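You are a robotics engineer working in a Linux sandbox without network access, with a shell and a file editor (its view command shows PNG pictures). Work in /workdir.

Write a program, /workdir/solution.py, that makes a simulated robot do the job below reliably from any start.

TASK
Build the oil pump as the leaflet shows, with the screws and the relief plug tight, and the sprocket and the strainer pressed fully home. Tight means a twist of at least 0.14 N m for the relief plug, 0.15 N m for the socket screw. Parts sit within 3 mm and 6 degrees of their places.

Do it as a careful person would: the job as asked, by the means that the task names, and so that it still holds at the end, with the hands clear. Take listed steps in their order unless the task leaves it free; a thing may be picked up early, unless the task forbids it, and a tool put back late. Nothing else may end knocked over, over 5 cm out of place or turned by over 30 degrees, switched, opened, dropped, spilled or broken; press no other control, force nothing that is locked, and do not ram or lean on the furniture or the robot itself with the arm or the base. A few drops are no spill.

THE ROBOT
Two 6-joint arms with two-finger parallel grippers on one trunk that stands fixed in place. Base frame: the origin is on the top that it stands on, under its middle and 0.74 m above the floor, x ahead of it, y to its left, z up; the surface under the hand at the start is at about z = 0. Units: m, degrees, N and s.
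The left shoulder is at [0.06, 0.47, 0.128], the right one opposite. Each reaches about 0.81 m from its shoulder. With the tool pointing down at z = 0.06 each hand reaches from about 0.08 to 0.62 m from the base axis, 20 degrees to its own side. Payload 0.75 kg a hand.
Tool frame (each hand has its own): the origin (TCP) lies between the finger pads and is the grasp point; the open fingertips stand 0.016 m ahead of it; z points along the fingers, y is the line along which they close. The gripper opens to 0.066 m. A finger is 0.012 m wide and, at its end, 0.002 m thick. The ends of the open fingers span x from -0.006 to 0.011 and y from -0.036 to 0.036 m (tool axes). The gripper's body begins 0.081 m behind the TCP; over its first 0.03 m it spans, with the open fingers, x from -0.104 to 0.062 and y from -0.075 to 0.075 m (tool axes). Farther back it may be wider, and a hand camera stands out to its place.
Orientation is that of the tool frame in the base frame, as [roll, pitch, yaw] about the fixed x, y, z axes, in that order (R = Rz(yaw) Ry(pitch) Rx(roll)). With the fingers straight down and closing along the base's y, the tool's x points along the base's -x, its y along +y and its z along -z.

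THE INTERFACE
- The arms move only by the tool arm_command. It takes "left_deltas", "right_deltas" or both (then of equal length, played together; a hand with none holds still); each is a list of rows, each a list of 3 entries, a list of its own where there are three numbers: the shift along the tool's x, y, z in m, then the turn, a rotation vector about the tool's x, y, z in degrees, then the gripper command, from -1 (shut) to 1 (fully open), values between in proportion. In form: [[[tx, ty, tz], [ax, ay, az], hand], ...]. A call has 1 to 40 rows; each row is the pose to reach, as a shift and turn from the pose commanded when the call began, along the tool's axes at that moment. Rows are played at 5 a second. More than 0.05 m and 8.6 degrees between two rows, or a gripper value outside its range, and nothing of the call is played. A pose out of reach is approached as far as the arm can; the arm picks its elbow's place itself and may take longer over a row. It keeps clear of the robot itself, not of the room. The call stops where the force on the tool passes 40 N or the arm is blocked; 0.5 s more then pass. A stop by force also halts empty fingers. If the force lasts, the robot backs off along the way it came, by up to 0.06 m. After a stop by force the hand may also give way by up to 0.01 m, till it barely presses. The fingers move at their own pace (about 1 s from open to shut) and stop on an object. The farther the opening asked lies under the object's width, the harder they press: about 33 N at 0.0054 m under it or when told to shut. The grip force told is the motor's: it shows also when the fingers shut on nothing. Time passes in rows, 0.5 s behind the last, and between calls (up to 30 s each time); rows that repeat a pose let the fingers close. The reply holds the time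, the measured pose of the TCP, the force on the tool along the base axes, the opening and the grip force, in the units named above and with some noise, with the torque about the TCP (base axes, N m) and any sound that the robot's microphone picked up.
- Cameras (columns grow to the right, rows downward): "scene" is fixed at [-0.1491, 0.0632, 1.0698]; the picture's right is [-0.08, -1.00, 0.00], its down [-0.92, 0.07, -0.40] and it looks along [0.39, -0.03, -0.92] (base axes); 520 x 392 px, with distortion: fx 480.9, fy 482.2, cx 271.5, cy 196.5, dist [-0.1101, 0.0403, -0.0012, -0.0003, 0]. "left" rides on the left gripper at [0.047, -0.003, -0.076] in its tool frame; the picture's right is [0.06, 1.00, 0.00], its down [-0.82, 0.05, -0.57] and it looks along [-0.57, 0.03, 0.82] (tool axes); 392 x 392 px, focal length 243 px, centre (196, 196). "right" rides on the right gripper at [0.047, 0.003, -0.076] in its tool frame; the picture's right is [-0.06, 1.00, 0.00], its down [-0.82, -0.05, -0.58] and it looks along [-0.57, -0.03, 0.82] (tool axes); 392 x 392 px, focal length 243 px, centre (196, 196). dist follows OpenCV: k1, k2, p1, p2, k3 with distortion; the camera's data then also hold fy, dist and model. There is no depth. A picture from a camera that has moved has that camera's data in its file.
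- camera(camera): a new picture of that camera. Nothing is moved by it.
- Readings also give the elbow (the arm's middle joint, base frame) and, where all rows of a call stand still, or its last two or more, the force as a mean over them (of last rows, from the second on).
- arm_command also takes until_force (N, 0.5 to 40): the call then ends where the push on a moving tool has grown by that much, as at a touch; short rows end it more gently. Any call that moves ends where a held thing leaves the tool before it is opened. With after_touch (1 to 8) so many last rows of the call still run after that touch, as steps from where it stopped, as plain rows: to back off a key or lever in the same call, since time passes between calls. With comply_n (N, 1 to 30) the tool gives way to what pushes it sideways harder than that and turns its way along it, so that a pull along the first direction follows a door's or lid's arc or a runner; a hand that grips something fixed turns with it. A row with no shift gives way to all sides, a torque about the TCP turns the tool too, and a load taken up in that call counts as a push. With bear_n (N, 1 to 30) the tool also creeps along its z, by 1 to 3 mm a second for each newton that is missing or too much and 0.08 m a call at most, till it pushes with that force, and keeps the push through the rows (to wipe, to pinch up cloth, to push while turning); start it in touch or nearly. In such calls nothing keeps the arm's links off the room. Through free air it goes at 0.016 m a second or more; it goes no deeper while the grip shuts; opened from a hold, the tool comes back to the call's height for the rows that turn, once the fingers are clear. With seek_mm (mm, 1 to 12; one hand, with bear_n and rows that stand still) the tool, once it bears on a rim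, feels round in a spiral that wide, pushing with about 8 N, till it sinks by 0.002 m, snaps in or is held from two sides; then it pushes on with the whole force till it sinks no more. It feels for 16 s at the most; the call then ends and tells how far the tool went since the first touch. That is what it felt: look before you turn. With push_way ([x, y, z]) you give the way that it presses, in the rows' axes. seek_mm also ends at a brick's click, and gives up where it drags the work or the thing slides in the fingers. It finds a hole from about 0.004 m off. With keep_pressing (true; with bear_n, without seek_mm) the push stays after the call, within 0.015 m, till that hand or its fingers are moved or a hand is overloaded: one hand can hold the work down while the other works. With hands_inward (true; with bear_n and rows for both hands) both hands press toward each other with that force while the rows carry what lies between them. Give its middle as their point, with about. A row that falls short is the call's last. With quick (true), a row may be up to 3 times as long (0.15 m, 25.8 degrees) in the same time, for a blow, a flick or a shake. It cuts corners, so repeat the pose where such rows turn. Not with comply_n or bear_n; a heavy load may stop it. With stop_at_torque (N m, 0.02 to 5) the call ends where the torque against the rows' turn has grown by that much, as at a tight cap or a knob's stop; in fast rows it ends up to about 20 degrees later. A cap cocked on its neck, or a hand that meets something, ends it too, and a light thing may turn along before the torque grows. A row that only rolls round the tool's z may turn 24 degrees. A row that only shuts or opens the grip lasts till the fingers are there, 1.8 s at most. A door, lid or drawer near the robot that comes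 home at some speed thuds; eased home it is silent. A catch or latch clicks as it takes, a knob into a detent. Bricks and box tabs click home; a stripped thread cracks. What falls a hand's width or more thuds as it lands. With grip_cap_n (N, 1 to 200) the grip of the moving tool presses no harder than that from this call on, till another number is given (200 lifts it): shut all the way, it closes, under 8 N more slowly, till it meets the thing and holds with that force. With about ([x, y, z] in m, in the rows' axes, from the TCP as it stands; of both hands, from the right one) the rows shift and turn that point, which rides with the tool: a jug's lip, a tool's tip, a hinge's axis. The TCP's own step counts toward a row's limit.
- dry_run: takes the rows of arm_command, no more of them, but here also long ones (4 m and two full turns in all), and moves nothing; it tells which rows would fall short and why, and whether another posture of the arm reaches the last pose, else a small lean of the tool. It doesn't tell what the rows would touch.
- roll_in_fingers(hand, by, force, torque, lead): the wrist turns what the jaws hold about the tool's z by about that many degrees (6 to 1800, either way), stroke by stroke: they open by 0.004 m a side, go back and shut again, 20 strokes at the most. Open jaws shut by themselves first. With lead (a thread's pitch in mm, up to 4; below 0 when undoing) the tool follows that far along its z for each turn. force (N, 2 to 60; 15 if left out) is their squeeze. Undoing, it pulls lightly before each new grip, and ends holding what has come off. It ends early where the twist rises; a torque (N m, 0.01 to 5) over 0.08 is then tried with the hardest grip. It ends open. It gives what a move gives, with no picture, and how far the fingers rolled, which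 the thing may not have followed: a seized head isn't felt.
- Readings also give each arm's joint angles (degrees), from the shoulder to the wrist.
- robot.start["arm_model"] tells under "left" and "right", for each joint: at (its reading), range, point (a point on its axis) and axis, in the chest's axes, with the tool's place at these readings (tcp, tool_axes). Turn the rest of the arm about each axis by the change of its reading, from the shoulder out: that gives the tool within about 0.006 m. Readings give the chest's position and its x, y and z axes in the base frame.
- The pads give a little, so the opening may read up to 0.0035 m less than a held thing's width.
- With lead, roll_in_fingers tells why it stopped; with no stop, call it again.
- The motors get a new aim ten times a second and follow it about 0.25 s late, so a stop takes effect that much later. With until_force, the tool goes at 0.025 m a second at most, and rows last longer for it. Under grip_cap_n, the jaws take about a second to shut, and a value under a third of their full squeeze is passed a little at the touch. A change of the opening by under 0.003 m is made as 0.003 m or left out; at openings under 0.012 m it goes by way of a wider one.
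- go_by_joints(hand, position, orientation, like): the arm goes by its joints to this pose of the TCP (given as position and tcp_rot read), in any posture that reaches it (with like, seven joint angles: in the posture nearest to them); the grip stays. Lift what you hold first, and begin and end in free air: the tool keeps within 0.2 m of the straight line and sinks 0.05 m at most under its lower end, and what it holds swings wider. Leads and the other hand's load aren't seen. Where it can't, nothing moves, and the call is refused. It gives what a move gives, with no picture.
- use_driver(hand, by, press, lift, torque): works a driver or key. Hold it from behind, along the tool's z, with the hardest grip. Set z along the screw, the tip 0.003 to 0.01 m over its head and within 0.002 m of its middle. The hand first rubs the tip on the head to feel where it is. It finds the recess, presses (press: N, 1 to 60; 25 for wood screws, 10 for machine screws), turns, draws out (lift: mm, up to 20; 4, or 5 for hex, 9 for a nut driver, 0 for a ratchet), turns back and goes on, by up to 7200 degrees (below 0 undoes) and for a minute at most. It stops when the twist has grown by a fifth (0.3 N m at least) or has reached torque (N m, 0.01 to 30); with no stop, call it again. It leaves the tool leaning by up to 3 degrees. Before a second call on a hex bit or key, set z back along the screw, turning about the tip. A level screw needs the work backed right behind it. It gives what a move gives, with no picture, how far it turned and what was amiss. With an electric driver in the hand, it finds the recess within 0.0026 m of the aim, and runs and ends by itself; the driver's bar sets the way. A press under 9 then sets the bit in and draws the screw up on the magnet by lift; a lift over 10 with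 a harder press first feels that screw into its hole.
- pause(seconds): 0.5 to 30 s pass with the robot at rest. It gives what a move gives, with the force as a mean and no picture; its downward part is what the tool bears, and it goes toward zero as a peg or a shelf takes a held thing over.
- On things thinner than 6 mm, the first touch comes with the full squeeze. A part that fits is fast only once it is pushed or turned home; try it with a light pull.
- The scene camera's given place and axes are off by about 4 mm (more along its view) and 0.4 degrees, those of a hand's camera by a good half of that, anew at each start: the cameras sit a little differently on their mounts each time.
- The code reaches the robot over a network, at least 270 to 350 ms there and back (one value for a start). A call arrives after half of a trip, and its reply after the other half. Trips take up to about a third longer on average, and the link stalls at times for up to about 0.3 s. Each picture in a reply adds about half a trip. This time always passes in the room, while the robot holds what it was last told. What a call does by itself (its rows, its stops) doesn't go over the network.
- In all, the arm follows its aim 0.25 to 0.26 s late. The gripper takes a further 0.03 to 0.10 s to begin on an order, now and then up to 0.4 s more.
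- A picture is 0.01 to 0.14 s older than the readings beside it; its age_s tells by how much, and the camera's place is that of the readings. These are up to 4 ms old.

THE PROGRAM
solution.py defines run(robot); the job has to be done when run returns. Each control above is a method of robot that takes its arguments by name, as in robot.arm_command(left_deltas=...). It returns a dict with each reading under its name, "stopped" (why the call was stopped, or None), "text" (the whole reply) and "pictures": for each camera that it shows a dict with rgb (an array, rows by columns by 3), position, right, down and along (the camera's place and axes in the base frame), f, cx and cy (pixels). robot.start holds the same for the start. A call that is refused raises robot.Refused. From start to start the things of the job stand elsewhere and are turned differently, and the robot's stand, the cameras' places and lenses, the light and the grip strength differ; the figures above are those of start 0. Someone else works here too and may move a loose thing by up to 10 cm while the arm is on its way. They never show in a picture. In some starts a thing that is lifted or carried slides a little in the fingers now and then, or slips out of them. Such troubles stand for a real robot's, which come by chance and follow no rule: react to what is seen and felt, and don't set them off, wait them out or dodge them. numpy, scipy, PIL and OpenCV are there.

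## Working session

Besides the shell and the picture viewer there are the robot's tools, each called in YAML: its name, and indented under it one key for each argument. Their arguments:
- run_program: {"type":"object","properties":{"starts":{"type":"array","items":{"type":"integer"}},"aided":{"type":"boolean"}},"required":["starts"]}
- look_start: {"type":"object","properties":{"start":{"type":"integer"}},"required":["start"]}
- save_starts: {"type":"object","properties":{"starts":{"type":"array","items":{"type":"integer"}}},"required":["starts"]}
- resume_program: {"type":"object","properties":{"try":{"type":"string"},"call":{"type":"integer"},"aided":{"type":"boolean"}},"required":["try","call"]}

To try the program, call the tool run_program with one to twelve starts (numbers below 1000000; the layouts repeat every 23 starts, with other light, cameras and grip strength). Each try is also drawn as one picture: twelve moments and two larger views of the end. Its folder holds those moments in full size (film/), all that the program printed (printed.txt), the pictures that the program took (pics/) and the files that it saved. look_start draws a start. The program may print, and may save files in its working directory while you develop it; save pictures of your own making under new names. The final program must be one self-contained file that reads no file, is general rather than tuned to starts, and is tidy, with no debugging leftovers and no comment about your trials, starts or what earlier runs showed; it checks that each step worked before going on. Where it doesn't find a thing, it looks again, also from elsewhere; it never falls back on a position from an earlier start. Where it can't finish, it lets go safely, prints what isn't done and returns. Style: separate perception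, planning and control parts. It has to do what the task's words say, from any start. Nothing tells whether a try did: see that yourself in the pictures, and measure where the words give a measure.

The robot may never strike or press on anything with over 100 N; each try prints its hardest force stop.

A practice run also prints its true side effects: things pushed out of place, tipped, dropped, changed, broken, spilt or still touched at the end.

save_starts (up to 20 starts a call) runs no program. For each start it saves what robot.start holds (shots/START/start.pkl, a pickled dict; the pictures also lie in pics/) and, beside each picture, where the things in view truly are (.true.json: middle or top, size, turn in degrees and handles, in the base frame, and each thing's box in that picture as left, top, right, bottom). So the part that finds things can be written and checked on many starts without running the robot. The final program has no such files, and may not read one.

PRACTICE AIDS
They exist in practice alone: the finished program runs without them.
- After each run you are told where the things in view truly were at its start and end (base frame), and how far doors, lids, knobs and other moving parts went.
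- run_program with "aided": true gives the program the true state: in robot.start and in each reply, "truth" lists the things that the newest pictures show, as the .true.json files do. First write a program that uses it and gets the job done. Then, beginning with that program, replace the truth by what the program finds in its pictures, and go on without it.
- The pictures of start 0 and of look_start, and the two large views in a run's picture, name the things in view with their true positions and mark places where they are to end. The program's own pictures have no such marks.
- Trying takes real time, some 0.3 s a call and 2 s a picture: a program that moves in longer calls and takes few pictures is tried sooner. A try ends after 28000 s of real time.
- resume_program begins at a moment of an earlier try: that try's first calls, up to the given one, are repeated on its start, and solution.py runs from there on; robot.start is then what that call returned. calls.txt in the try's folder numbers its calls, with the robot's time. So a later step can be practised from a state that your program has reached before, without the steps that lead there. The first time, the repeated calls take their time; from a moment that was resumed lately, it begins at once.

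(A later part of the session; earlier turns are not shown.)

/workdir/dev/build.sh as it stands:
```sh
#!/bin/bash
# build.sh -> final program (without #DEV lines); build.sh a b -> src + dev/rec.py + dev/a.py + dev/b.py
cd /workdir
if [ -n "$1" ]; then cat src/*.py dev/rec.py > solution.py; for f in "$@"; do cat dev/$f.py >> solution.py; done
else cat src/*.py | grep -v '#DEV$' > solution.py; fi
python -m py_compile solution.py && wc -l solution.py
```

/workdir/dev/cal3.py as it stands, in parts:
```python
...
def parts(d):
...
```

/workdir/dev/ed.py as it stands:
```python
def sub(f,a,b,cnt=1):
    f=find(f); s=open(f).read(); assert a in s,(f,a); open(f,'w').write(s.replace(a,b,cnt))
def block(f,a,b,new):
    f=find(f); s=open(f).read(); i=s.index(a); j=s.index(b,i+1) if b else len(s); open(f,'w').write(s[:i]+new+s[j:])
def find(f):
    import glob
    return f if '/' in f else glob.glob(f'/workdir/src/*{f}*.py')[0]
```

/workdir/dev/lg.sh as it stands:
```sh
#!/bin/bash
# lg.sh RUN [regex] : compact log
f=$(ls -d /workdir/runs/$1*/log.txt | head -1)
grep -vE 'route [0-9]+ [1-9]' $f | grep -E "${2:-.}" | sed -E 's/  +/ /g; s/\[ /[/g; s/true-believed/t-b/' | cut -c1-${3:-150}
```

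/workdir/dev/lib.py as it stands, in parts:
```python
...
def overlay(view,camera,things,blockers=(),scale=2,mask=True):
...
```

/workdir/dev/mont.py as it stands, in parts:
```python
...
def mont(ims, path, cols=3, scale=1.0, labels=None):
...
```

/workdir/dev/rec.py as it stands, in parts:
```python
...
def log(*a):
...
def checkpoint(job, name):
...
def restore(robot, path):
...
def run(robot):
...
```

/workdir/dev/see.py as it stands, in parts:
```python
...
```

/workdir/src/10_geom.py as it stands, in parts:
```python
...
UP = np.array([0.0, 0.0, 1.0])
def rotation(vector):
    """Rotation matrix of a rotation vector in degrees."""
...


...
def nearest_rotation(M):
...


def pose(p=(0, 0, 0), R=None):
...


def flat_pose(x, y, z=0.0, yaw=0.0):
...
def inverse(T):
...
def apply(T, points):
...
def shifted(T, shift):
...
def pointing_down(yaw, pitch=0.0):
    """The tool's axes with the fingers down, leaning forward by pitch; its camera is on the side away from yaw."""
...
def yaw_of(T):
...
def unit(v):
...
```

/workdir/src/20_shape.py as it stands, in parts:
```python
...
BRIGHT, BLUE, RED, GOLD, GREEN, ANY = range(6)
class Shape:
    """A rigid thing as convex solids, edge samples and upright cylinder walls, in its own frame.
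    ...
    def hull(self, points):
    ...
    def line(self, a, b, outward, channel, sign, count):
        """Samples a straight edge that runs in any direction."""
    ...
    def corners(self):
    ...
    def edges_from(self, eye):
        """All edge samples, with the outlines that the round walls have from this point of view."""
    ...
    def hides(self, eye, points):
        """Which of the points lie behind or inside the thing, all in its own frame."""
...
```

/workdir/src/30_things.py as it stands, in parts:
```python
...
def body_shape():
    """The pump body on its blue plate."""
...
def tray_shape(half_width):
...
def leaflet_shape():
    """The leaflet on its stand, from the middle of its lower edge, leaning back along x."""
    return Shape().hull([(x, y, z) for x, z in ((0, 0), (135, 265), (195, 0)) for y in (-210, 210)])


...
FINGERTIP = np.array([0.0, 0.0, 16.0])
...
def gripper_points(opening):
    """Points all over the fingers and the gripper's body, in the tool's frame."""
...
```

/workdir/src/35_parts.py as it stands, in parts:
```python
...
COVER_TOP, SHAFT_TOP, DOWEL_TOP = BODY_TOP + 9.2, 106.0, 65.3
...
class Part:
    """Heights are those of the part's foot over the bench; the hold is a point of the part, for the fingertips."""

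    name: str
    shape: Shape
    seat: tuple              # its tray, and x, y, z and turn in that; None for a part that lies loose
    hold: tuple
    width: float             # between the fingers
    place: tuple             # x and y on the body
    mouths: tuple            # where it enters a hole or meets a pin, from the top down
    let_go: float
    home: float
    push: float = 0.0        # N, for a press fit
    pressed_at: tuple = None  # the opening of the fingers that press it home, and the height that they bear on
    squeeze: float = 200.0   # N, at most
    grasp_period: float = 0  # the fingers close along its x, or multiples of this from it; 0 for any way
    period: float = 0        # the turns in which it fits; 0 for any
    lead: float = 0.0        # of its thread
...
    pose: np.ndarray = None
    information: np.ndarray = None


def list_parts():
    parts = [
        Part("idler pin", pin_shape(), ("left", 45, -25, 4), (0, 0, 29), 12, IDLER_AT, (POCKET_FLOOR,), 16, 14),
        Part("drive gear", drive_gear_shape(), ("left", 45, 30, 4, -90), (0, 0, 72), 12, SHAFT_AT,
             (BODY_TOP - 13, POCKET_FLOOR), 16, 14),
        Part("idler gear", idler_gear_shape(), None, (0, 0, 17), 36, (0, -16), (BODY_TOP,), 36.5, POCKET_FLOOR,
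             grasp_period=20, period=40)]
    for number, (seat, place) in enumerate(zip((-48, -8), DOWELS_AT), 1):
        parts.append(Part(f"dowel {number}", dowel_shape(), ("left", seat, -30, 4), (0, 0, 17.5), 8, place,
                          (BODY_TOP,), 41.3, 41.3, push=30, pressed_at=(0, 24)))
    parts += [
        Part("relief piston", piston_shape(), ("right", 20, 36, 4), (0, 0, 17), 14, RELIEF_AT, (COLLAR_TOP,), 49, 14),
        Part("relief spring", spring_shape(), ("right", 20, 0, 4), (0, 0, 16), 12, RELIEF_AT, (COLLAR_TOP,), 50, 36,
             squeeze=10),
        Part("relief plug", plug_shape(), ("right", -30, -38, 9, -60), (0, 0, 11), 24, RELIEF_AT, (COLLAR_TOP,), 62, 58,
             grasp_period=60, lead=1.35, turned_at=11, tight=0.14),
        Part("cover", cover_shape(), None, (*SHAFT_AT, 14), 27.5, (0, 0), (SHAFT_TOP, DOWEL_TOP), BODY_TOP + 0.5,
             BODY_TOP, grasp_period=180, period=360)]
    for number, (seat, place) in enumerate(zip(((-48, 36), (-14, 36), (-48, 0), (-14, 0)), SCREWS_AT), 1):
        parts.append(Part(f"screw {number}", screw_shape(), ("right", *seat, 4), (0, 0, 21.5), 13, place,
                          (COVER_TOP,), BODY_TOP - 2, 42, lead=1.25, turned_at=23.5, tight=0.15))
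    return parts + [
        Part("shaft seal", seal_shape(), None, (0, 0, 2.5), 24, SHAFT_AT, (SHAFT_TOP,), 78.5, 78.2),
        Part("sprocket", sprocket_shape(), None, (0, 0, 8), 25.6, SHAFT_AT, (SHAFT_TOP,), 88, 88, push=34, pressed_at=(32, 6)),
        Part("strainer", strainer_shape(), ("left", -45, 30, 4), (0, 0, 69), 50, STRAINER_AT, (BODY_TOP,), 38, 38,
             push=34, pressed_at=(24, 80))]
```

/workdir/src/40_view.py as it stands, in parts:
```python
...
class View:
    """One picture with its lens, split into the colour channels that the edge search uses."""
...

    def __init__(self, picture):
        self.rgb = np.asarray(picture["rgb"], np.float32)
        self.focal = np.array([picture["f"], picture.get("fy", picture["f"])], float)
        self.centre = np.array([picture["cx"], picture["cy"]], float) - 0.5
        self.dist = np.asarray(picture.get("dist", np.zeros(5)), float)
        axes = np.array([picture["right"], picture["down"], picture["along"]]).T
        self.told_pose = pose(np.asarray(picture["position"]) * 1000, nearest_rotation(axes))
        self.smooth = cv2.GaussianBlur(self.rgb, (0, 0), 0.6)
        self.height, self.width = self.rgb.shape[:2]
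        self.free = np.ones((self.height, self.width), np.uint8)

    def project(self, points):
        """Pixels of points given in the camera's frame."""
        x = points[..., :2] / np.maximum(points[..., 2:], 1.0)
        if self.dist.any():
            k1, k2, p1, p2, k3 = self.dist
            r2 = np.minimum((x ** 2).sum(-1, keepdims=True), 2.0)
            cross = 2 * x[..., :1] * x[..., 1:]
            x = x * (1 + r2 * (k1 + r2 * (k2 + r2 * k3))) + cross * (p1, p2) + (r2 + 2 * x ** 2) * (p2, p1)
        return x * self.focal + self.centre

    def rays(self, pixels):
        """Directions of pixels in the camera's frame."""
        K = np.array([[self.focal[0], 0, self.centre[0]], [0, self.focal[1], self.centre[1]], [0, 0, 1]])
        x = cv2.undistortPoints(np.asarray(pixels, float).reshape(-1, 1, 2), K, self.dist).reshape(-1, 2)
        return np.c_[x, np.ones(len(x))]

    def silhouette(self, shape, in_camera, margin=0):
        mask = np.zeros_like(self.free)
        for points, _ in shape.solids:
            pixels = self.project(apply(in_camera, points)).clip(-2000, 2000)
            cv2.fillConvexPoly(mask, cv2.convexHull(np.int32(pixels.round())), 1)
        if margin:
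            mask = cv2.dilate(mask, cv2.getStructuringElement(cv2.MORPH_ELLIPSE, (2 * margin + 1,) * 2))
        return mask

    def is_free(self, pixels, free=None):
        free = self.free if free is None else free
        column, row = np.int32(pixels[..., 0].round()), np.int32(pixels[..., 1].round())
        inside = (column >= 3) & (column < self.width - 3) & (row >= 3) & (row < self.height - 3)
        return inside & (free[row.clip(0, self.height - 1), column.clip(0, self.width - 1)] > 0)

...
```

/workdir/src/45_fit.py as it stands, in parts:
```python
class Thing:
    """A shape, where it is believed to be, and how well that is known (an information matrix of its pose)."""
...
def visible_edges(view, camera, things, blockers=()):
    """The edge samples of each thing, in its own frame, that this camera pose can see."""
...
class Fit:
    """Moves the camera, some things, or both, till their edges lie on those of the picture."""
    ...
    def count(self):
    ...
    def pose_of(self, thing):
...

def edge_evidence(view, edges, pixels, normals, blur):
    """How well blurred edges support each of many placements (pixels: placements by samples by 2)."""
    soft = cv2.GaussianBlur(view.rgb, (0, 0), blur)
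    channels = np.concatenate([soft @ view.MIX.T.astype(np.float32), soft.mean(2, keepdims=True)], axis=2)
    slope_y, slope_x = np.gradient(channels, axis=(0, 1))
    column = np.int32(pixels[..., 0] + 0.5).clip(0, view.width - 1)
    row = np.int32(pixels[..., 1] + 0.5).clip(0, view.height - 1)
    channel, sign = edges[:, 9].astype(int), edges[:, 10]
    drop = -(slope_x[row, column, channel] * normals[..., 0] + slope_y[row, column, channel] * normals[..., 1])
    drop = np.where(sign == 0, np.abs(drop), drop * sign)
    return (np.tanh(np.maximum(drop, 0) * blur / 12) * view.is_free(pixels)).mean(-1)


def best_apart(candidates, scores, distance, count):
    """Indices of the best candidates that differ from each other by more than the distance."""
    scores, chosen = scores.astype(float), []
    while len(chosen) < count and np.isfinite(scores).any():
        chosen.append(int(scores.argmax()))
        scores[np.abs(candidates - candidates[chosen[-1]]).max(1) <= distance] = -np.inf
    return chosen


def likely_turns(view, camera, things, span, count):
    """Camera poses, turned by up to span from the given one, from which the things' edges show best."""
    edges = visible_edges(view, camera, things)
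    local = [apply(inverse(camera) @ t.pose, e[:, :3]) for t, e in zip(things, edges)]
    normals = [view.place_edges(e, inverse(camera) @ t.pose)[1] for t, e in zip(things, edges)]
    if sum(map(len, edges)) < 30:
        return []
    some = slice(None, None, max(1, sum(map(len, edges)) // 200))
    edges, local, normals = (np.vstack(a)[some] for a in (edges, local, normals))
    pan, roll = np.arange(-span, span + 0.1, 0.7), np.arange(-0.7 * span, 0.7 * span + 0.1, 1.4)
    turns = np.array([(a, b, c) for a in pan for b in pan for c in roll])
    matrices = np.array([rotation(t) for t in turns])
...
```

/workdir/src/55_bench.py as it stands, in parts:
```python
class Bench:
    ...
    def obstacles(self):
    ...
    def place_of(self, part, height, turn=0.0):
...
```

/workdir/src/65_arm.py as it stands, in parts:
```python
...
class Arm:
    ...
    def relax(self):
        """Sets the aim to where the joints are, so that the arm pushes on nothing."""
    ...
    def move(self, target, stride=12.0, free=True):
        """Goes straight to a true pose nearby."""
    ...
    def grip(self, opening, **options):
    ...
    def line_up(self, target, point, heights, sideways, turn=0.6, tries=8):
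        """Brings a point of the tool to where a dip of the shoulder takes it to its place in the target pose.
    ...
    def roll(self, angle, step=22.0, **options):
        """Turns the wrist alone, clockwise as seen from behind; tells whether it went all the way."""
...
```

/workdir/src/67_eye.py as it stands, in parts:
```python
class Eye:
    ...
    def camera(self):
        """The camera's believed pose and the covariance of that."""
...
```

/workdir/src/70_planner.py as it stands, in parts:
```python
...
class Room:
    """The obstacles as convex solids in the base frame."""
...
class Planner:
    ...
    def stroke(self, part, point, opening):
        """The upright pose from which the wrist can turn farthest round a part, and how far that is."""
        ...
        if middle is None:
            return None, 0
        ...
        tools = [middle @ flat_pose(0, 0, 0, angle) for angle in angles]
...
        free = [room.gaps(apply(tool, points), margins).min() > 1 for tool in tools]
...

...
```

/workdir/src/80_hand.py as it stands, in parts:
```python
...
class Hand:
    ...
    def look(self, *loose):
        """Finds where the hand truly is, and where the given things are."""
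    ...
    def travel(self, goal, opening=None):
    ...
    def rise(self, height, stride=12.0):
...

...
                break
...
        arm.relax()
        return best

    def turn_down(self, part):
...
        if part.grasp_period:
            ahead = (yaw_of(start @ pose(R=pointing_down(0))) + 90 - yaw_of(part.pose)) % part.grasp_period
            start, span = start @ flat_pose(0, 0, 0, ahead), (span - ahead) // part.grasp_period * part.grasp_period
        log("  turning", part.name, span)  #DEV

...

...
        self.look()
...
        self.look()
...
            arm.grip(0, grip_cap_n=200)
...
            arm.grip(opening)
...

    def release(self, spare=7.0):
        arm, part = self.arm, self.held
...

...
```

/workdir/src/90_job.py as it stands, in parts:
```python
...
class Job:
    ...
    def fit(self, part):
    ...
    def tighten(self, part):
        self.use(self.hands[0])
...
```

```bash
cd /workdir
cat > tmp/p.py <<'E'
exec(open('dev/ed.py').read())
block('80_hand', '    def turn_down(', '    def release(', '''    def wind_up(self, part, room):
        """Turns on in small steps till the part is well over tight; gives the twist that it has borne."""
        arm, twists, best = self.arm, [0.0], 0.0
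        for _ in range(int(min(room, 80) / 4.5)):
            if best > part.tight + 0.09 or arm.opening < part.width - 4 or not arm.roll(4.5):
                break
            twists.append(arm.twist)
            best = max(best, np.mean(twists[-2:]))
        log("     wound", np.array(twists), "open", arm.opening)  #DEV
        arm.relax()
        return best

    def turn_down(self, part):
        """Runs a threaded part down with the fingers, stroke by stroke; gives the twist that it is tightened with."""
        arm, opening = self.arm, part.width * (1.16 if part.grasp_period else 1) + 4.5
        start, span = self.planner.stroke(part, self.bench.place_of(part, part.home + part.turned_at)[:3, 3], opening)
        if part.grasp_period:
            ahead = (yaw_of(start @ pose(R=pointing_down(0))) + 90 - yaw_of(part.pose)) % part.grasp_period
            start, span = start @ flat_pose(0, 0, 0, ahead), (span - ahead) // part.grasp_period * part.grasp_period
        log("  turning", part.name, span)  #DEV

        def grip_pose():
            return pose(self.bench.place_of(part, max(height - 0.5, part.home) + part.turned_at)[:3, 3] + FINGERTIP, start[:3, :3])

        height, twists = part.pose[2, 3], []
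        self.travel(shifted(grip_pose(), UP * 45), opening)
        self.look()
        arm.move(shifted(grip_pose(), UP * 12))
        self.look()
        arm.move(grip_pose(), 6.0)
        for _ in range(int(360 * ((height - part.home) / part.lead + 3) / span) + 4):
            arm.line_up(grip_pose(), FINGERTIP, (-0.5, 0.5), 0.5 if twists else 0.8, 3.0, 5)
            arm.grip(0, grip_cap_n=200)
            before, seated = arm.joints @ arm.chain.clockwise, max(twists, default=0) > 0.12
            if seated or not arm.roll(span, stop_at_torque=0.1):
                twists.append(self.wind_up(part, before + span - arm.joints @ arm.chain.clockwise))
            turned = arm.joints @ arm.chain.clockwise - before
            height = max(height - turned / 360 * part.lead, part.home)
            log("  stroke", turned, "open", arm.opening, "twist", arm.twist, "z", height)  #DEV
            part.pose = self.bench.place_of(part, height, yaw_of(inverse(self.bench.body.pose) @ part.pose) - turned)
            arm.grip(opening)
            if max(twists, default=0) > part.tight + 0.06 or len(twists) > 4:
                break
            arm.roll(-turned)
            if twists:
                self.look()
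        self.rise(45)
        return max(twists, default=0.0)

''')
sub('35_parts', '    lead: float = 0.0        # of its thread\n', '''    lead: float = 0.0        # of its thread
    turned_at: float = 0.0   # the height on it of the fingertips that turn it
    tight: float = 0.0       # N m
''')
sub('35_parts', 'grasp_period=60, lead=1.35)', 'grasp_period=60, lead=1.35, turned_at=11, tight=0.14)')
sub('35_parts', 'BODY_TOP - 2, COVER_TOP - 20, lead=1.25)', 'BODY_TOP - 2, 42, lead=1.25, turned_at=23.5, tight=0.15)')
sub('70_planner', 'margins = 1.0 + 0.03 * (16 - points[:, 2])', 'margins = 0.8 + 0.0005 * (16 - points[:, 2]).clip(0, 130) ** 2')
sub('90_job', 'self.hands[0].turn_down(part)', 'log("TWIST", part.name, self.hands[0].turn_down(part))  #DEV')
E
python tmp/p.py
cat > dev/e2.py <<'E'
def experiment(robot):
    job = restore(robot, '/workdir/runs/029_start8/cp_screw_4.pkl'); b = job.bench
    for part in b.parts[9:13]:
        part.pose = b.place_of(part, part.let_go)
        job.tighten(part); checkpoint(job, part.name + ' tight')
    for part in b.parts[13:]:
        job.fit(part); checkpoint(job, part.name)
E
dev/build.sh e2
```

```text
1674 solution.py
```

resume_program:
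  try: "029_start8"
  call: 442
  aided: true

```text
start 8: the program ran to its end; ended at 1902 s after 524 calls; force stops 0; side effects: none; picture: runs/034_start8/film.png
truly, at the start (base frame, m): idler pin middle [0.25, 0.245, 0.023], turned -90.0 degrees; drive gear middle [0.25, 0.3, 0.05], turned -90.0 degrees; idler gear middle [0.013, 0.303, 0.012], turned -94.0 degrees; relief piston middle [0.225, -0.154, 0.015], turned -90.0 degrees; relief spring middle [0.225, -0.19, 0.015], turned -90.0 degrees; pump cover middle [0.257, 0.43, 0.014], turned -87.0 degrees; shaft seal middle [0.017, -0.243, 0.005], turned -68.0 degrees; relief plug middle [0.175, -0.228, 0.019], turned -90.0 degrees; chain sprocket middle [0.069, -0.326, 0.009], turned -73.0 degrees; oil strainer middle [0.16, 0.3, 0.044], turned -90.0 degrees; hex key middle [0.257, -0.228, 0.07], turned -90.0 degrees; leaflet middle [0.416, 0.068, 0.133], turned -83.0 degrees
truly, at the end (base frame, m): drive gear middle [0.205, 0.061, 0.06], turned -119.0 degrees; pump cover middle [0.205, 0.045, 0.066], turned -90.0 degrees; shaft seal middle [0.205, 0.061, 0.086], turned 166.0 degrees; dowel middle [0.236, 0.029, 0.053], turned -91.0 degrees; relief plug middle [0.205, -0.033, 0.068], turned 138.0 degrees; chain sprocket middle [0.069, -0.326, 0.009], turned -73.0 degrees; oil strainer middle [0.16, 0.3, 0.044], turned -90.0 degrees; socket screw middle [0.234, 0.09, 0.056], turned 41.0 degrees; socket screw middle [0.234, 0.0, 0.056], turned -55.0 degrees; socket screw middle [0.176, 0.0, 0.056], turned -124.0 degrees; hex key middle [0.257, -0.228, 0.07], turned -90.0 degrees; leaflet middle [0.416, 0.068, 0.133], turned -83.0 degrees
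Traceback (most recent call last):
  File "solution.py", line 1664, in run
    try: experiment(rec)
         ~~~~~~~~~~^^^^^
  File "solution.py", line 1674, in experiment
    job.fit(part); checkpoint(job, part.name)
    ~~~~~~~^^^^^^
  File "solution.py", line 1580, in fit
    hand.pick(part, hold)
    ~~~~~~~~~^^^^^^^^^^^^
  File "solution.py", line 1359, in pick
    self.refine(part)
    ~~~~~~~~~~~^^^^^^
  File "solution.py", line 1351, in refine
    raise Trouble(f"the {part.name} doesn't show where it was")
<run_path>.Trouble: the sprocket doesn't show where it was
```

```bash
cd /workdir && ls runs | tail -1; dev/lg.sh 034 'wound|TWIST|turning|Trace|Err|CHECK' 200;  dev/lg.sh 034 | sed -n '/CHECKPOINT screw 4 tight/,$p' | cut -c1-170
```

```text
034_start8
 447 922 turning screw 1 90.0
 614 1217 wound [0. 0.21 0.26 0.24] open 11.0
 617 1222 TWIST screw 1 0.25
 617 1222 CHECKPOINT screw 1 tight call 617
 617 1222 turning screw 2 245.0
 684 1366 wound [0. 0.24] open 10.6
 694 1381 wound [0. 0.21 0.25 0.23] open 11.0
 697 1387 TWIST screw 2 0.24
 697 1387 CHECKPOINT screw 2 tight call 697
 697 1387 turning screw 3 95.0
 853 1664 wound [0.] open 10.6
 866 1683 wound [0. 0.14 0.27 0.25] open 11.3
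 869 1688 TWIST screw 3 0.26
 869 1688 CHECKPOINT screw 3 tight call 869
 869 1688 turning screw 4 330.0
 932 1828 wound [0. 0.25 0.23] open 11.5
 935 1834 TWIST screw 4 0.24
 935 1834 CHECKPOINT screw 4 tight call 935
 964 1895 CHECKPOINT shaft seal call 964
 966 1901 Traceback (most recent call last):
 935 1834 CHECKPOINT screw 4 tight call 935
 935 1834 shaft seal right cost 2.31 hold [180. -14. -15.] turn 165.0
 938 1843 look#10 (0.98, 45) [-1.34 -0.33 0.04 -0.02 0.22 0.02] 
 938 1843 shaft seal 1.0 30 [-1.31 -0.36 -0.03 -0. -0. -0. ] z -0.03 t-b [1.31 0.36 1.03] yaw -68.0 (-68.0) tilt 0 z [0.0, 0.009]
 940 1846 look#11 (1.0, 30) [0.02 0. -0.04 -0.01 -0.01 0. ] 
 940 1846 shaft seal 1.0 30 [-0.07 0.41 0.01 0. 0. 0. ] z -0.03 t-b [1.38 -0.05 1.03] yaw -68.0 (-68.0) tilt 0 z [0.0, 0.009]
 941 1848 line_up 1 [0.16 1.19 0. 0.29 -0.17 0.38]
 942 1850 line_up 0 [0.21 0.3 0. 0.21 0.02 -0.22]
 943 1852 gripped shaft seal 22.5 moved [0.27 -0.41 -0.04 0.11 0.07 -0.09]
 948 1865 look#12 (0.84, 465) [-0.42 0.56 0.03 -0.06 0.01 0.01] t-b [-0.71 -0.1 0.76] yaw 166.0 (165.2) tilt 0 z [0.132, 0.141]
 948 1865 grasp#13 0.94 17 [0.37 -0.05 0.09 -0. -0.06 -0. ]
 950 1868 look#14 (0.78, 393) [0.11 -0.04 0.09 0.04 -0.07 0. ] t-b [-0.3 -0.33 0.75] yaw 165.0 (165.1) tilt 0 z [0.109, 0.118]
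 950 1868 grasp#15 1.0 17 [0. -0.03 -0. 0.01 -0.05 0. ]
 955 1878 line_up 5 [0.24 -0.18 0. 0.28 0.16 0.2 ]
 956 1880 dipped 106.0 [-0.21 0.07 -2.1 -0.75 0.02 -0.17] F [-0.9 0. -0.6] open 22.3
 957 1882 dipped again 106.0 [-0.24 0.29 -2.21 -0.68 0.11 -0.25] F [-1.9 -4.7 -0.6] open 22.3
 958 1886 lowered 78.5 [0.39 1.11 18.65 1.79 -0.25 -0.39] F [-3.5 -8.3 6.7] open 22.3
 959 1888 pressed 4 78.5 [0.77 0.79 9.27 0.66 -0.97 0.2 ] F [-0.8 -1.4 9.7] open 22.5
 960 1889 pressed 8 78.5 [0.44 0.33 4.32 0.09 -1.58 0.46] F [0.3 3.1 12.5] open 22.5
 964 1895 look#16 (0.79, 493) [0.35 -0.23 -0.06 -0.05 -0.1 -0.04] 
 964 1895 shaft seal 1.0 30 [0.34 -0.23 2.02 0.02 0.03 -0. ] z 80.22 t-b [-0.34 0.24 1.78] yaw 166.0 (165.4) tilt 2 z [0.081, 0.091]
 964 1895 CHECKPOINT shaft seal call 964
 964 1895 sprocket right cost 4.07 hold [180. -14. -15.] turn 165.0
 966 1901 look#17 (0.47, 130) [-0.22 0.09 -0.05 0.06 -0. 0.01] 
 966 1901 sprocket 0.29 58 [-0.71 -0.16 0.01 -0. -0. 2.83] z 0.01 t-b [0.71 0.16 -0.01] yaw -73.0 (-70.2) tilt 0 z [0.0, 0.018]
 966 1901 Traceback (most recent call last):
 File "solution.py", line 1664, in run
 try: experiment(rec)
 ~~~~~~~~~~^^^^^
 File "solution.py", line 1674, in experiment
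 job.fit(part); checkpoint(job, part.name)
 ~~~~~~~^^^^^^
 File "solution.py", line 1580, in fit
 hand.pick(part, hold)
 ~~~~~~~~~^^^^^^^^^^^^
 File "solution.py", line 1359, in pick
 self.refine(part)
 ~~~~~~~~~~~^^^^^^
 File "solution.py", line 1351, in refine
 raise Trouble(f"the {part.name} doesn't show where it was")
<run_path>.Trouble: the sprocket doesn't show where it was
```

```bash
cd /workdir && cat dev/lib.py | head -20; cat > tmp/q.py <<'E'
exec(open('dev/lib.py').read())
exec(open('dev/rec.py').read().split('def run(robot)')[0])
import types; sys.modules['<run_path>']=sys.modules['__main__']
job,_,_=pickle.load(open('runs/029_start8/cp_screw_4.pkl','rb')); b=job.bench; h=job.hands[0]
part=b.part('screw 1'); pts=gripper_points(17.5); p=b.place_of(part,65.5)[:3,3]
for yaw in (0,20,40,60,90,120):
    T=pose(p+FINGERTIP,pointing_down(yaw)); m=0.8+0.0005*(16-pts[:,2]).clip(0,130)**2; out=[]
    for t in b.obstacles():
        if t is part: continue
        R=Room([t]); P=apply(T,pts)
        for pl in R.planes:
            g=(P@pl[:,:3].T+pl[:,3]).max(1); k=(g/m).argmin()
            if g[k]/m[k]<1.2: out.append((t.name,pts[k].round(0),g[k].round(1),m[k].round(1)))
    print(yaw,out)
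E
python tmp/q.py; python dev/see.py 034 17 17r 16
```

```text
import sys, pickle, glob, time, json, os; sys.path.insert(0,'/workdir/dev')
from mont import *
log=lambda *a:0
for f in sorted(glob.glob('/workdir/src/*.py')): exec(compile(open(f).read(),f,'exec'))
np.set_printoptions(precision=2,suppress=True,linewidth=190)
from scipy.spatial.transform import Rotation as Rot
def told_tool(r,side): return pose(np.array(r[side+'_position'])*1000,Rot.from_euler('xyz',r[side+'_tcp_rot'],degrees=True).as_matrix())
def overlay(view,camera,things,blockers=(),scale=2,mask=True):
    im=cv2.resize(view.rgb.astype(np.uint8),None,fx=scale,fy=scale,interpolation=cv2.INTER_CUBIC)
    if mask:
        cs,_=cv2.findContours(cv2.resize(view.free,None,fx=scale,fy=scale,interpolation=0),cv2.RETR_LIST,cv2.CHAIN_APPROX_SIMPLE); cv2.drawContours(im,cs,-1,(0,200,255),1)
    for t,e in zip(things,visible_edges(view,camera,things,blockers)):
        if not len(e): continue
        px,nr=view.place_edges(e,inverse(camera)@t.pose); off,c=view.find_edges(e,px,nr,2)
        for p,g in zip(px,(c>7)&(np.abs(off)<0.8)):
            cv2.circle(im,tuple(int(v) for v in ((p+0.5)*scale-0.5)*16),14,(0,255,0) if g else (255,0,255),-1,cv2.LINE_AA,4)
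    return im
0 []
20 []
40 []
60 []
90 []
120 []
```

View /workdir/tmp/a.png

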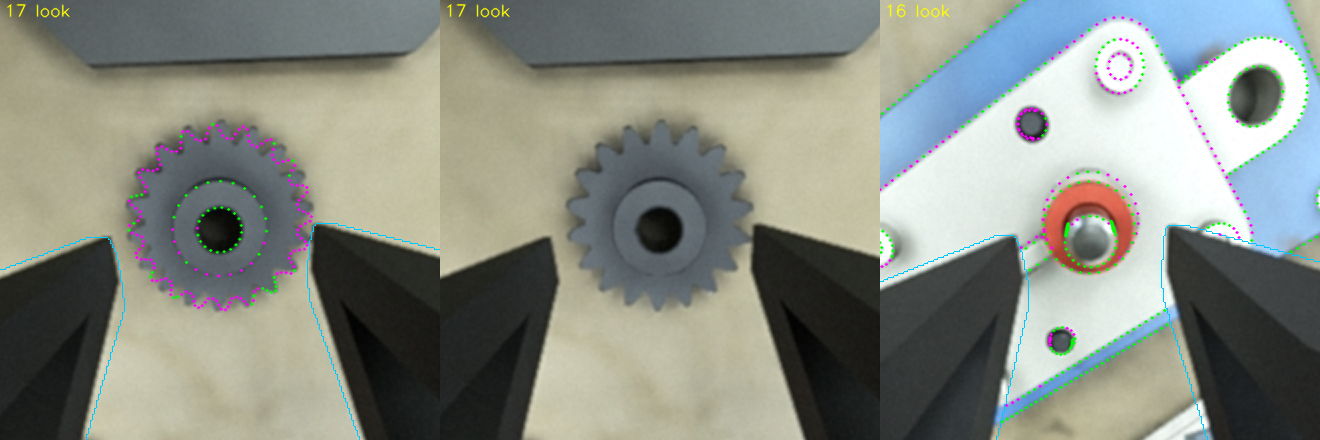

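```bash
cd /workdir && sed -i 's/for yaw in (0,20,40,60,90,120):/for yaw in range(0,180,10):/; s/    print(yaw,out)/    if out: print(yaw,out)/' tmp/q.py && python tmp/q.py
```

```text
100 [('drive gear', array([ 19.,  28., -28.]), np.float64(1.7), np.float64(1.8))]
170 [('drive gear', array([-19.,  28., -28.]), np.float64(1.7), np.float64(1.8))]
```

```bash
cd /workdir
python - <<'E'
exec(open('dev/lib.py').read())
ims=[];lab=[]
for s in (0,1,2,4,5,6,7,8):
    st,L=pickle.load(open(f'runs/031_start{s}/rec.pkl','rb'))
    r=[r for n,k,r in L if n=='camera' and k['camera']=='scene'][0]
    ims.append(np.array(r['pictures']['scene']['rgb'],np.uint8)); lab.append(str(s))
    print(s,np.round(r['pictures']['scene']['position'],2),np.round(r['pictures']['scene']['along'],2))
mont(ims,'tmp/a.png',3,1,lab)
E
```

```text
0 [-0.15  0.06  1.07] [ 0.39 -0.03 -0.92]
1 [-0.1  -0.11  1.08] [ 0.28  0.13 -0.95]
2 [-0.15 -0.39  0.94] [ 0.35  0.44 -0.83]
4 [-0.1  -0.03  1.1 ] [ 0.29  0.05 -0.96]
5 [-0.05 -0.58  0.92] [ 0.2   0.6  -0.77]
6 [-0.15  0.78  0.77] [ 0.37 -0.65 -0.67]
7 [-0.1  -0.02  1.07] [ 0.3   0.04 -0.95]
8 [-0.51  0.74  1.05] [ 0.54 -0.5  -0.68]
```

View /workdir/tmp/a.png

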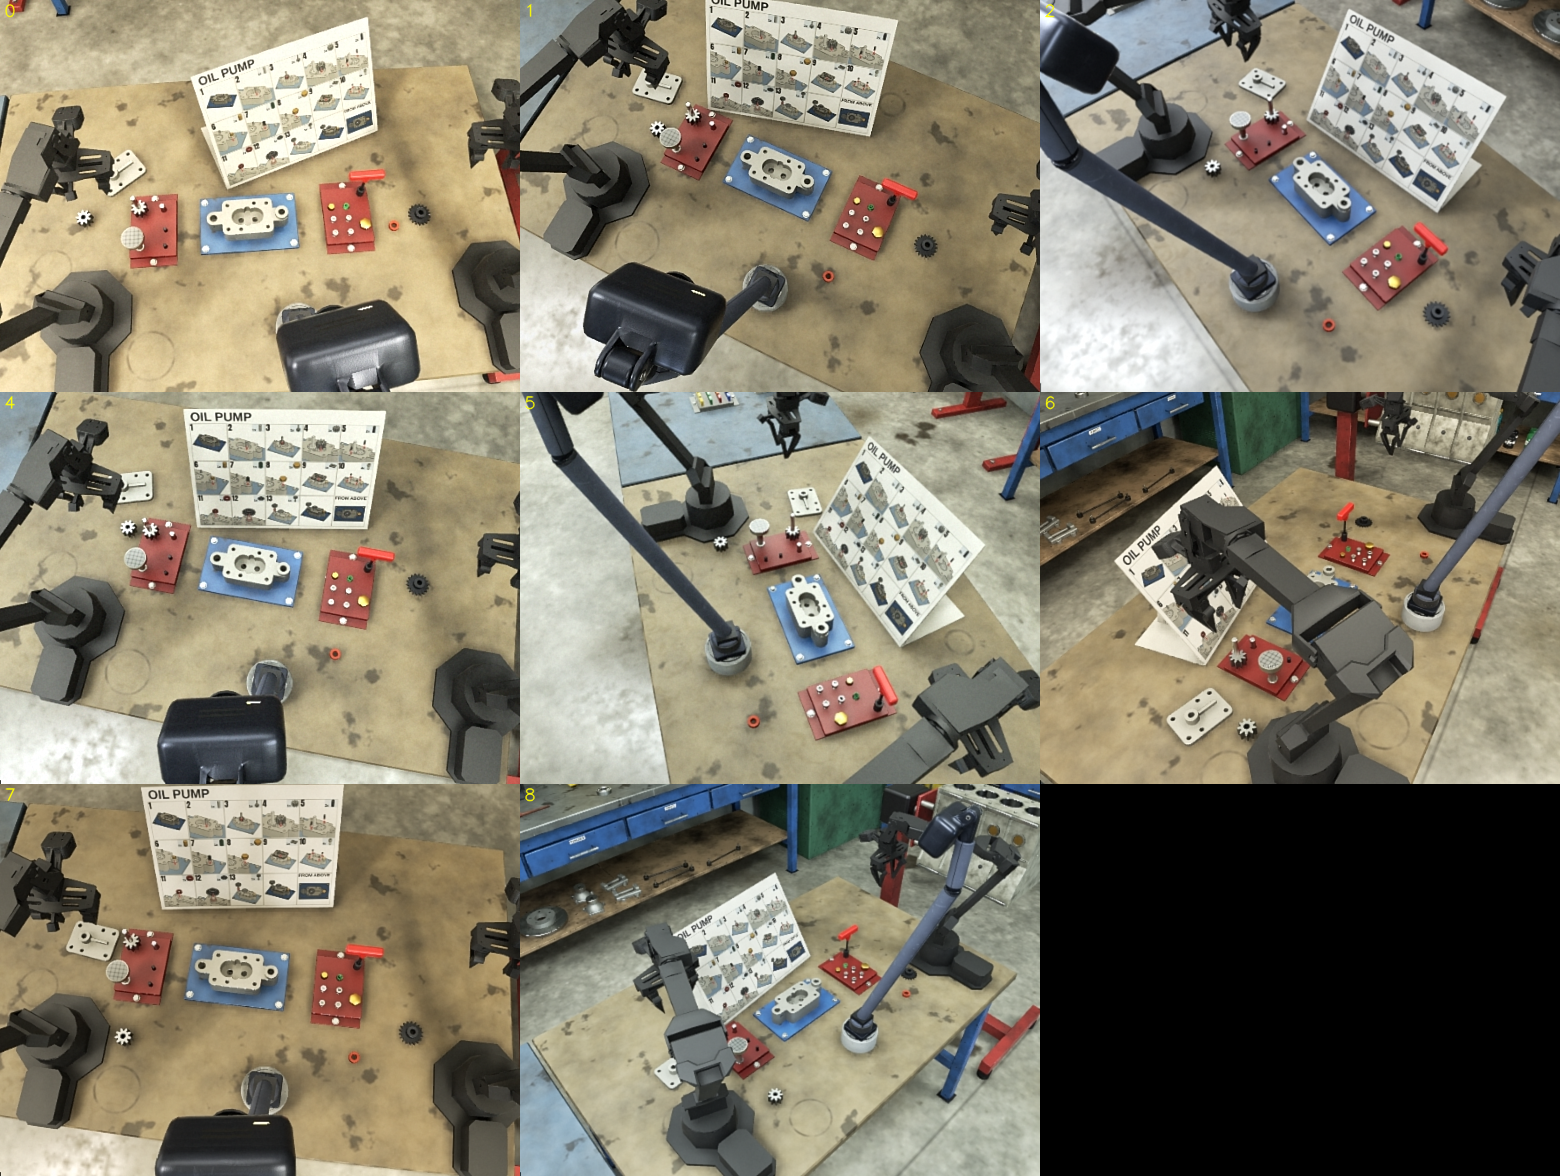

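```bash
cd /workdir && grep -n "rays(" src/*.py; cat > tmp/p.py <<'E'
exec(open('dev/ed.py').read())
block('40_view', '    def __init__(self, picture):', '    def silhouette(', '''    def __init__(self, picture):
        self.rgb = np.asarray(picture["rgb"], np.float32)
        self.focal = np.array([picture["f"], picture.get("fy", picture["f"])], float)
        self.centre = np.array([picture["cx"], picture["cy"]], float) - 0.5
        self.free = np.ones(self.rgb.shape[:2], np.uint8)
        if np.any(picture.get("dist", 0)):
            self.straighten(np.asarray(picture["dist"], float))
        axes = np.array([picture["right"], picture["down"], picture["along"]]).T
        self.told_pose = pose(np.asarray(picture["position"]) * 1000, nearest_rotation(axes))
        self.smooth = cv2.GaussianBlur(self.rgb, (0, 0), 0.6)
        self.height, self.width = self.free.shape

    def straighten(self, distortion, border=20):
        """Takes the lens's distortion out of the picture."""
        before, after = (np.r_[np.c_[np.diag(self.focal), self.centre + shift], [(0, 0, 1)]] for shift in (0, border))
        size = tuple(int(n) + 2 * border for n in self.free.shape[::-1])
        maps = cv2.initUndistortRectifyMap(before, distortion, None, after, size, cv2.CV_32FC1)
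        self.rgb = cv2.remap(self.rgb, *maps, cv2.INTER_CUBIC, borderMode=cv2.BORDER_REPLICATE)
        self.free, self.centre = cv2.remap(self.free, *maps, cv2.INTER_NEAREST), self.centre + border

    def project(self, points):
        """Pixels of points given in the camera's frame."""
        return points[..., :2] / np.maximum(points[..., 2:], 1.0) * self.focal + self.centre

''')
sub('40_view', '''    def is_free(self, pixels, free=None):
        free = self.free if free is None else free
''', '''    def is_free(self, pixels):
''')
sub('40_view', '(free[row.clip', '(self.free[row.clip')
block('45_fit', 'def edge_evidence(', 'def best_apart(', '''class Evidence:
    """The blurred slopes of a picture, for scoring many placements of edges at once."""

    def __init__(self, view, blur):
        soft = cv2.GaussianBlur(view.rgb, (0, 0), blur)
        channels = np.concatenate([soft @ view.MIX.T.astype(np.float32), soft.mean(2, keepdims=True)], axis=2)
        slopes = np.stack(np.gradient(channels, axis=(1, 0)), -1) * view.free[..., None, None] * (blur / 12)
        slopes[[0, -1]] = slopes[:, [0, -1]] = 0
        self.view, self.slopes = view, slopes.reshape(-1, 2)

    def score(self, edges, points, tangents, outwards):
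        """How well each placement shows; points are placements by samples by 3, all in the camera's frame."""
        view = self.view
        x, y, z = np.moveaxis(points.astype(np.float32), -1, 0)
        x, y = x / np.maximum(z, 1), y / np.maximum(z, 1)
        column = np.int32((x * float(view.focal[0]) + float(view.centre[0] + 0.5)).clip(0, view.width - 1))
        row = np.int32((y * float(view.focal[1]) + float(view.centre[1] + 0.5)).clip(0, view.height - 1))
        slope = self.slopes[(row * view.width + column) * 6 + edges[:, 9].astype(np.int32)]
        (tx, ty, tz), (ox, oy, oz) = np.float32(tangents.T), np.float32(outwards.T)
        nx, ny = ty - y * tz, x * tz - tx
        drop = (slope[..., 0] * nx + slope[..., 1] * ny) / np.hypot(nx, ny).clip(1e-6)
        drop *= -np.sign(nx * (ox - x * oz) + ny * (oy - y * oz))
        drop = np.where(edges[:, 10] == 0, np.abs(drop), drop * np.float32(edges[:, 10]))
        return np.tanh(np.maximum(drop, 0)).mean(-1)


''')
block('45_fit', 'def likely_turns(', None, '''def some_of(rows, count):
    return rows[np.linspace(0, len(rows) - 1, min(count, len(rows))).astype(int)]


def edges_in(frame, edges):
    """Edge samples in another frame."""
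    return np.c_[apply(frame, edges[:, :3]), edges[:, 3:6] @ frame[:3, :3].T, edges[:, 6:9] @ frame[:3, :3].T, edges[:, 9:]]


def likely_turns(view, camera, things, span, count):
    """Camera poses, turned by up to span from the given one, from which the things' edges show best."""
    seen = zip(things, visible_edges(view, camera, things))
    edges = some_of(np.vstack([edges_in(inverse(camera) @ t.pose, e) for t, e in seen]), 200)
    if len(edges) < 30:
        return []
    pan, roll = np.arange(-span, span + 0.1, 0.7), np.arange(-0.7 * span, 0.7 * span + 0.1, 1.4)
    turns = np.array([(a, b, c) for a in pan for b in pan for c in roll])
    matrices = np.array([rotation(t) for t in turns])
    scores = Evidence(view, 2.5).score(edges, edges[:, :3] @ matrices, edges[:, 3:6], edges[:, 6:9])
    return [camera @ pose(R=matrices[i]) for i in best_apart(turns, scores, 1.5, count)]


def spot(view, camera, shape, area, span, blockers=(), count=5):
    """Where a shape may stand on the bench: (share of its edges found, pose) for the likeliest places, best first.

    The area is its lowest and its highest x and y; the shape is tried in turns over the span, around zero.
    """
    back, radius = inverse(camera), np.linalg.norm(shape.corners()[:, :2], axis=1).max()
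    pixel = np.linalg.norm(camera[:3, 3] - (*np.mean(area, axis=0), 0)) / view.focal[0]
    grain = max(1.3 * pixel, 1.5, 0.5 * np.sqrt(radius))
    places = np.stack(np.meshgrid(*(np.arange(a, b, grain) for a, b in zip(*area)), [0.0]), -1).reshape(-1, 3)
    places = places[cv2.dilate(view.free, np.ones((41, 41)))[tuple(np.int32(
        view.project(apply(back, places)).clip(0, (view.width - 1, view.height - 1))).T[::-1])] > 0]
    for thing in blockers:
        places = places[~thing.shape.hides(apply(inverse(thing.pose), camera[:3, 3]), apply(inverse(thing.pose), places + UP))]
    if not len(places):
        return []
    step = np.degrees(1.3 * grain / radius)
    turns = (np.arange(int(span / step) + 1) + 0.5) * span / (int(span / step) + 1) - span / 2
    evidence, scores = Evidence(view, max(0.8, 0.55 * grain / pixel)), []
    for turn in turns:
        eye = apply(inverse(flat_pose(*places.mean(0), turn)), camera[:3, 3])
        edges = shape.edges_from(eye)
        edges = some_of(edges[~shape.hides(eye, edges[:, :3] + 0.7 * edges[:, 6:9] + 0.5 * UP)], 80)
        edges = edges_in(pose(R=back[:3, :3]) @ flat_pose(0, 0, 0, turn), edges)
        scores.append(np.concatenate([evidence.score(edges, chunk[:, None] + edges[:, :3], edges[:, 3:6], edges[:, 6:9])
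                                      for chunk in np.array_split(apply(back, places), len(places) // 2000 + 1)]))
    candidates = np.array([(x, y, turn) for turn in turns for x, y, _ in places])
    found = []
    for x, y, turn in candidates[best_apart(candidates / (grain, grain, step), np.concatenate(scores), 2.5, count)]:
        thing = Thing("sought", shape, flat_pose(x, y, 0, turn), (grain, grain, 0.2, 0.1, 0.1, step))
        fit = Fit(view, camera, [thing], None, [thing], blockers).run((max(3, 1.5 * grain / pixel), 3, 2, 2))
        found.append((fit.count() / max(fit.expected["sought"], 0.5 * len(shape.samples)), fit.pose_of(thing)))
    return sorted(found, key=lambda item: -item[0])


''')
sub('30_things', '''    return Shape().hull([(x, y, z) for x, z in ((0, 0), (135, 265), (195, 0)) for y in (-210, 210)])''',
'''    s = Shape().hull([(x, y, z) for x, z in ((0, 0), (135, 265), (195, 0)) for y in (-210, 210)])
    for side in (1, -1):
        s.line((0, 210 * side, 0), (135, 210 * side, 265), (0, side, 0), BRIGHT, 1, 40)
    s.line((0, -210, 0), (0, 210, 0), (-1, 0, 0), BRIGHT, 1, 60)
    return s.line((135, -210, 265), (135, 210, 265), unit(np.array([135, 0, 265])), BRIGHT, 1, 40)''')
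E
python tmp/p.py
cat > tmp/s.py <<'E'
exec(open('dev/lib.py').read())
ims=[];lab=[]
P={p.name:p for p in list_parts()}
for s in (0,1,2,4,5,6,7,8):
    st,L=pickle.load(open(f'runs/031_start{s}/rec.pkl','rb'))
    r=[r for n,k,r in L if n=='camera' and k['camera']=='scene'][0]
    tr={t['name']:t for t in st['truth']}; tr.update({t['name']:t for t in r['truth']})
    sh=np.array(tr['hex key']['centre'][:2])*1000-[307,-178]
    a,b=np.asarray(st['pictures']['scene']['rgb']),np.asarray(r['pictures']['scene']['rgb'])
    pic=dict(r['pictures']['scene'],rgb=np.where((a.max(2)>b.max(2).astype(int)+12)[...,None],a,b))
    v=View(pic); cam=v.told_pose; th=[]; out=[]; t0=time.time()
    for n,shape,area,span,true in (('body',body_shape(),((100,-200),(450,300)),90,sh+(255,95)),('L',tray_shape(55),((100,150),(450,500)),90,sh+(255,320)),('R',tray_shape(56),((100,-400),(450,0)),90,sh+(255,-140)),
        ('leaflet',leaflet_shape(),((250,-300),(600,400)),90,None),
        ('cover',P['cover'].shape,((-80,-550),(550,650)),360,'pump cover'),('idler',P['idler gear'].shape,((-80,-550),(550,650)),40,'idler gear'),('spr',P['sprocket'].shape,((-80,-550),(550,650)),18,'chain sprocket'),('seal',P['shaft seal'].shape,((-80,-550),(550,650)),0,'shaft seal')):
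        f=spot(v,cam,shape,area,span,th[:4]); T=f[0][1]; th.append(Thing(n,shape,T))
        if isinstance(true,str): true=np.array(tr[true]['centre'][:2])*1000 if true in tr else None
        if n=='leaflet' and n in tr: true=(flat_pose(*np.array(tr[n]['centre'][:2])*1000,0,tr[n]['yaw']+90)@pose((-96,0,0)))[:2,3]
        other=max([sc for sc,U in f if np.linalg.norm(U[:2,3]-T[:2,3])>12],default=0)
        out.append(f"{n} {f[0][0]:.2f}/{other:.2f} {'?' if true is None else np.round(T[:2,3]-true).astype(int)}")
    print(s,' '.join(out),f'{time.time()-t0:.0f}s')
    ims.append(overlay(v,cam,th,scale=1,mask=False)); lab.append(str(s))
mont(ims,'tmp/a.png',3,1,lab)
E
python tmp/s.py
```

```text
src/40_view.py:31:    def rays(self, pixels):
0 body 0.95/0.42 [-10  -9] L 0.65/0.42 [ -8 -10] R 0.82/0.60 [-10  -8] leaflet 0.37/0.33 [ -5 -27] cover 0.71/0.38 [-11 -13] idler 0.95/0.39 [ -8 -13] spr 0.67/0.38 [-12  -6] seal 1.00/0.60 [-11  -6] 26s
1 body 0.96/0.43 [-5 -1] L 0.71/0.38 [-4  2] R 0.91/0.69 [-5 -2] leaflet 0.78/0.41 [-2 -1] cover 0.80/0.33 [-4  0] idler 0.92/0.36 [-4  1] spr 0.65/0.44 [-6 -3] seal 1.00/0.67 [-6 -2] 25s
2 body 0.97/0.43 [ 5 -4] L 0.66/0.29 [ 4 -5] R 0.90/0.58 [ 7 -5] leaflet 0.73/0.32 [ 9 -4] cover 0.91/0.45 [ 3 -5] idler 0.87/0.41 [ 3 -6] spr 0.56/0.37 [ 6 -6] seal 1.00/0.50 [ 5 -6] 26s
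4 body 0.96/0.42 [12 -3] L 0.81/0.41 [12 -1] R 0.88/0.62 [11 -5] leaflet 0.77/0.26 [15 -3] cover 0.93/0.40 [13 -1] idler 0.92/0.35 [12 -1] spr 0.62/0.35 [11 -5] seal 1.00/0.67 [11 -4] 26s
5 body 0.97/0.43 [ 2 -1] L 0.79/0.38 [2 2] R 0.73/0.57 [ 2 -2] leaflet 0.56/0.46 [ 5 -3] cover 0.90/0.00 [3 3] idler 0.81/0.41 [0 1] spr 0.42/0.30 [-191  695] seal 1.00/0.67 [ 0 -2] 23s
6 body 0.55/0.27 [-13  -4] L 0.91/0.57 [-12  -3] R 0.85/0.00 [-15  -6] leaflet 0.49/0.41 ? cover 0.99/0.46 [-12  -2] idler 0.97/0.38 [-11  -1] spr 0.45/0.33 [-19  -3] seal 0.89/0.52 [-16  -5] 23s
7 body 0.96/0.41 [-16   3] L 0.73/0.37 [-17   5] R 0.89/0.57 [-14   3] leaflet 0.68/0.51 [-16   6] cover 0.94/0.40 [-19   3] idler 0.95/0.33 [-17   2] spr 0.71/0.32 [-13   4] seal 1.00/0.70 [-13   3] 27s
8 body 0.96/0.45 [10  4] L 0.61/0.28 [10  4] R 0.87/0.41 [11  1] leaflet 0.56/0.52 [17  5] cover 0.77/0.47 [8 5] idler 0.90/0.36 [8 4] spr 0.52/0.38 [4 4] seal 0.83/0.64 [10  3] 21s
```

```bash
cd /workdir && python - <<'E'
import cv2
a=cv2.imread('tmp/a.png'); h,w=a.shape[0]//3,a.shape[1]//3
c=[a[0:260,150:450],a[0:260,w+170:w+470],a[0:260,2*w+240:2*w+540],a[h+30:h+290,w+260:w+560]]
cv2.imwrite('tmp/b.png',cv2.resize(cv2.vconcat([cv2.hconcat(c[:2]),cv2.hconcat(c[2:])]),None,fx=1.7,fy=1.7,interpolation=cv2.INTER_CUBIC))
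E
python - <<'E'
import json,glob
for s in (0,1,2,5):
    t=json.load(open(glob.glob(f'/workdir/shots/{s}/pics/*scene*.true.json')[0])); t=t if isinstance(t,list) else t.get('things',t)
    print([x for x in t if x['name']=='leaflet'])
E
```

```text
[{'name': 'leaflet', 'centre': [0.507, -0.025, 0.133], 'size': [0.42, 0.193, 0.265], 'yaw': -71.0, 'tilt': 0, 'foot_top_z': [0.0, 0.265], 'box': [190, 17, 378, 189]}]
[{'name': 'leaflet', 'centre': [0.491, 0.159, 0.133], 'size': [0.42, 0.193, 0.265], 'yaw': -75.0, 'tilt': 0, 'foot_top_z': [0.0, 0.265], 'box': [184, -9, 379, 136]}]
[{'name': 'leaflet', 'centre': [0.499, 0.108, 0.133], 'size': [0.42, 0.193, 0.265], 'yaw': -83.0, 'tilt': 0, 'foot_top_z': [0.0, 0.265], 'box': [266, 9, 467, 213]}]
[{'name': 'leaflet', 'centre': [0.437, 0.118, 0.133], 'size': [0.42, 0.193, 0.265], 'yaw': -82.0, 'tilt': 0, 'foot_top_z': [0.0, 0.265], 'box': [293, 44, 465, 256]}]
```

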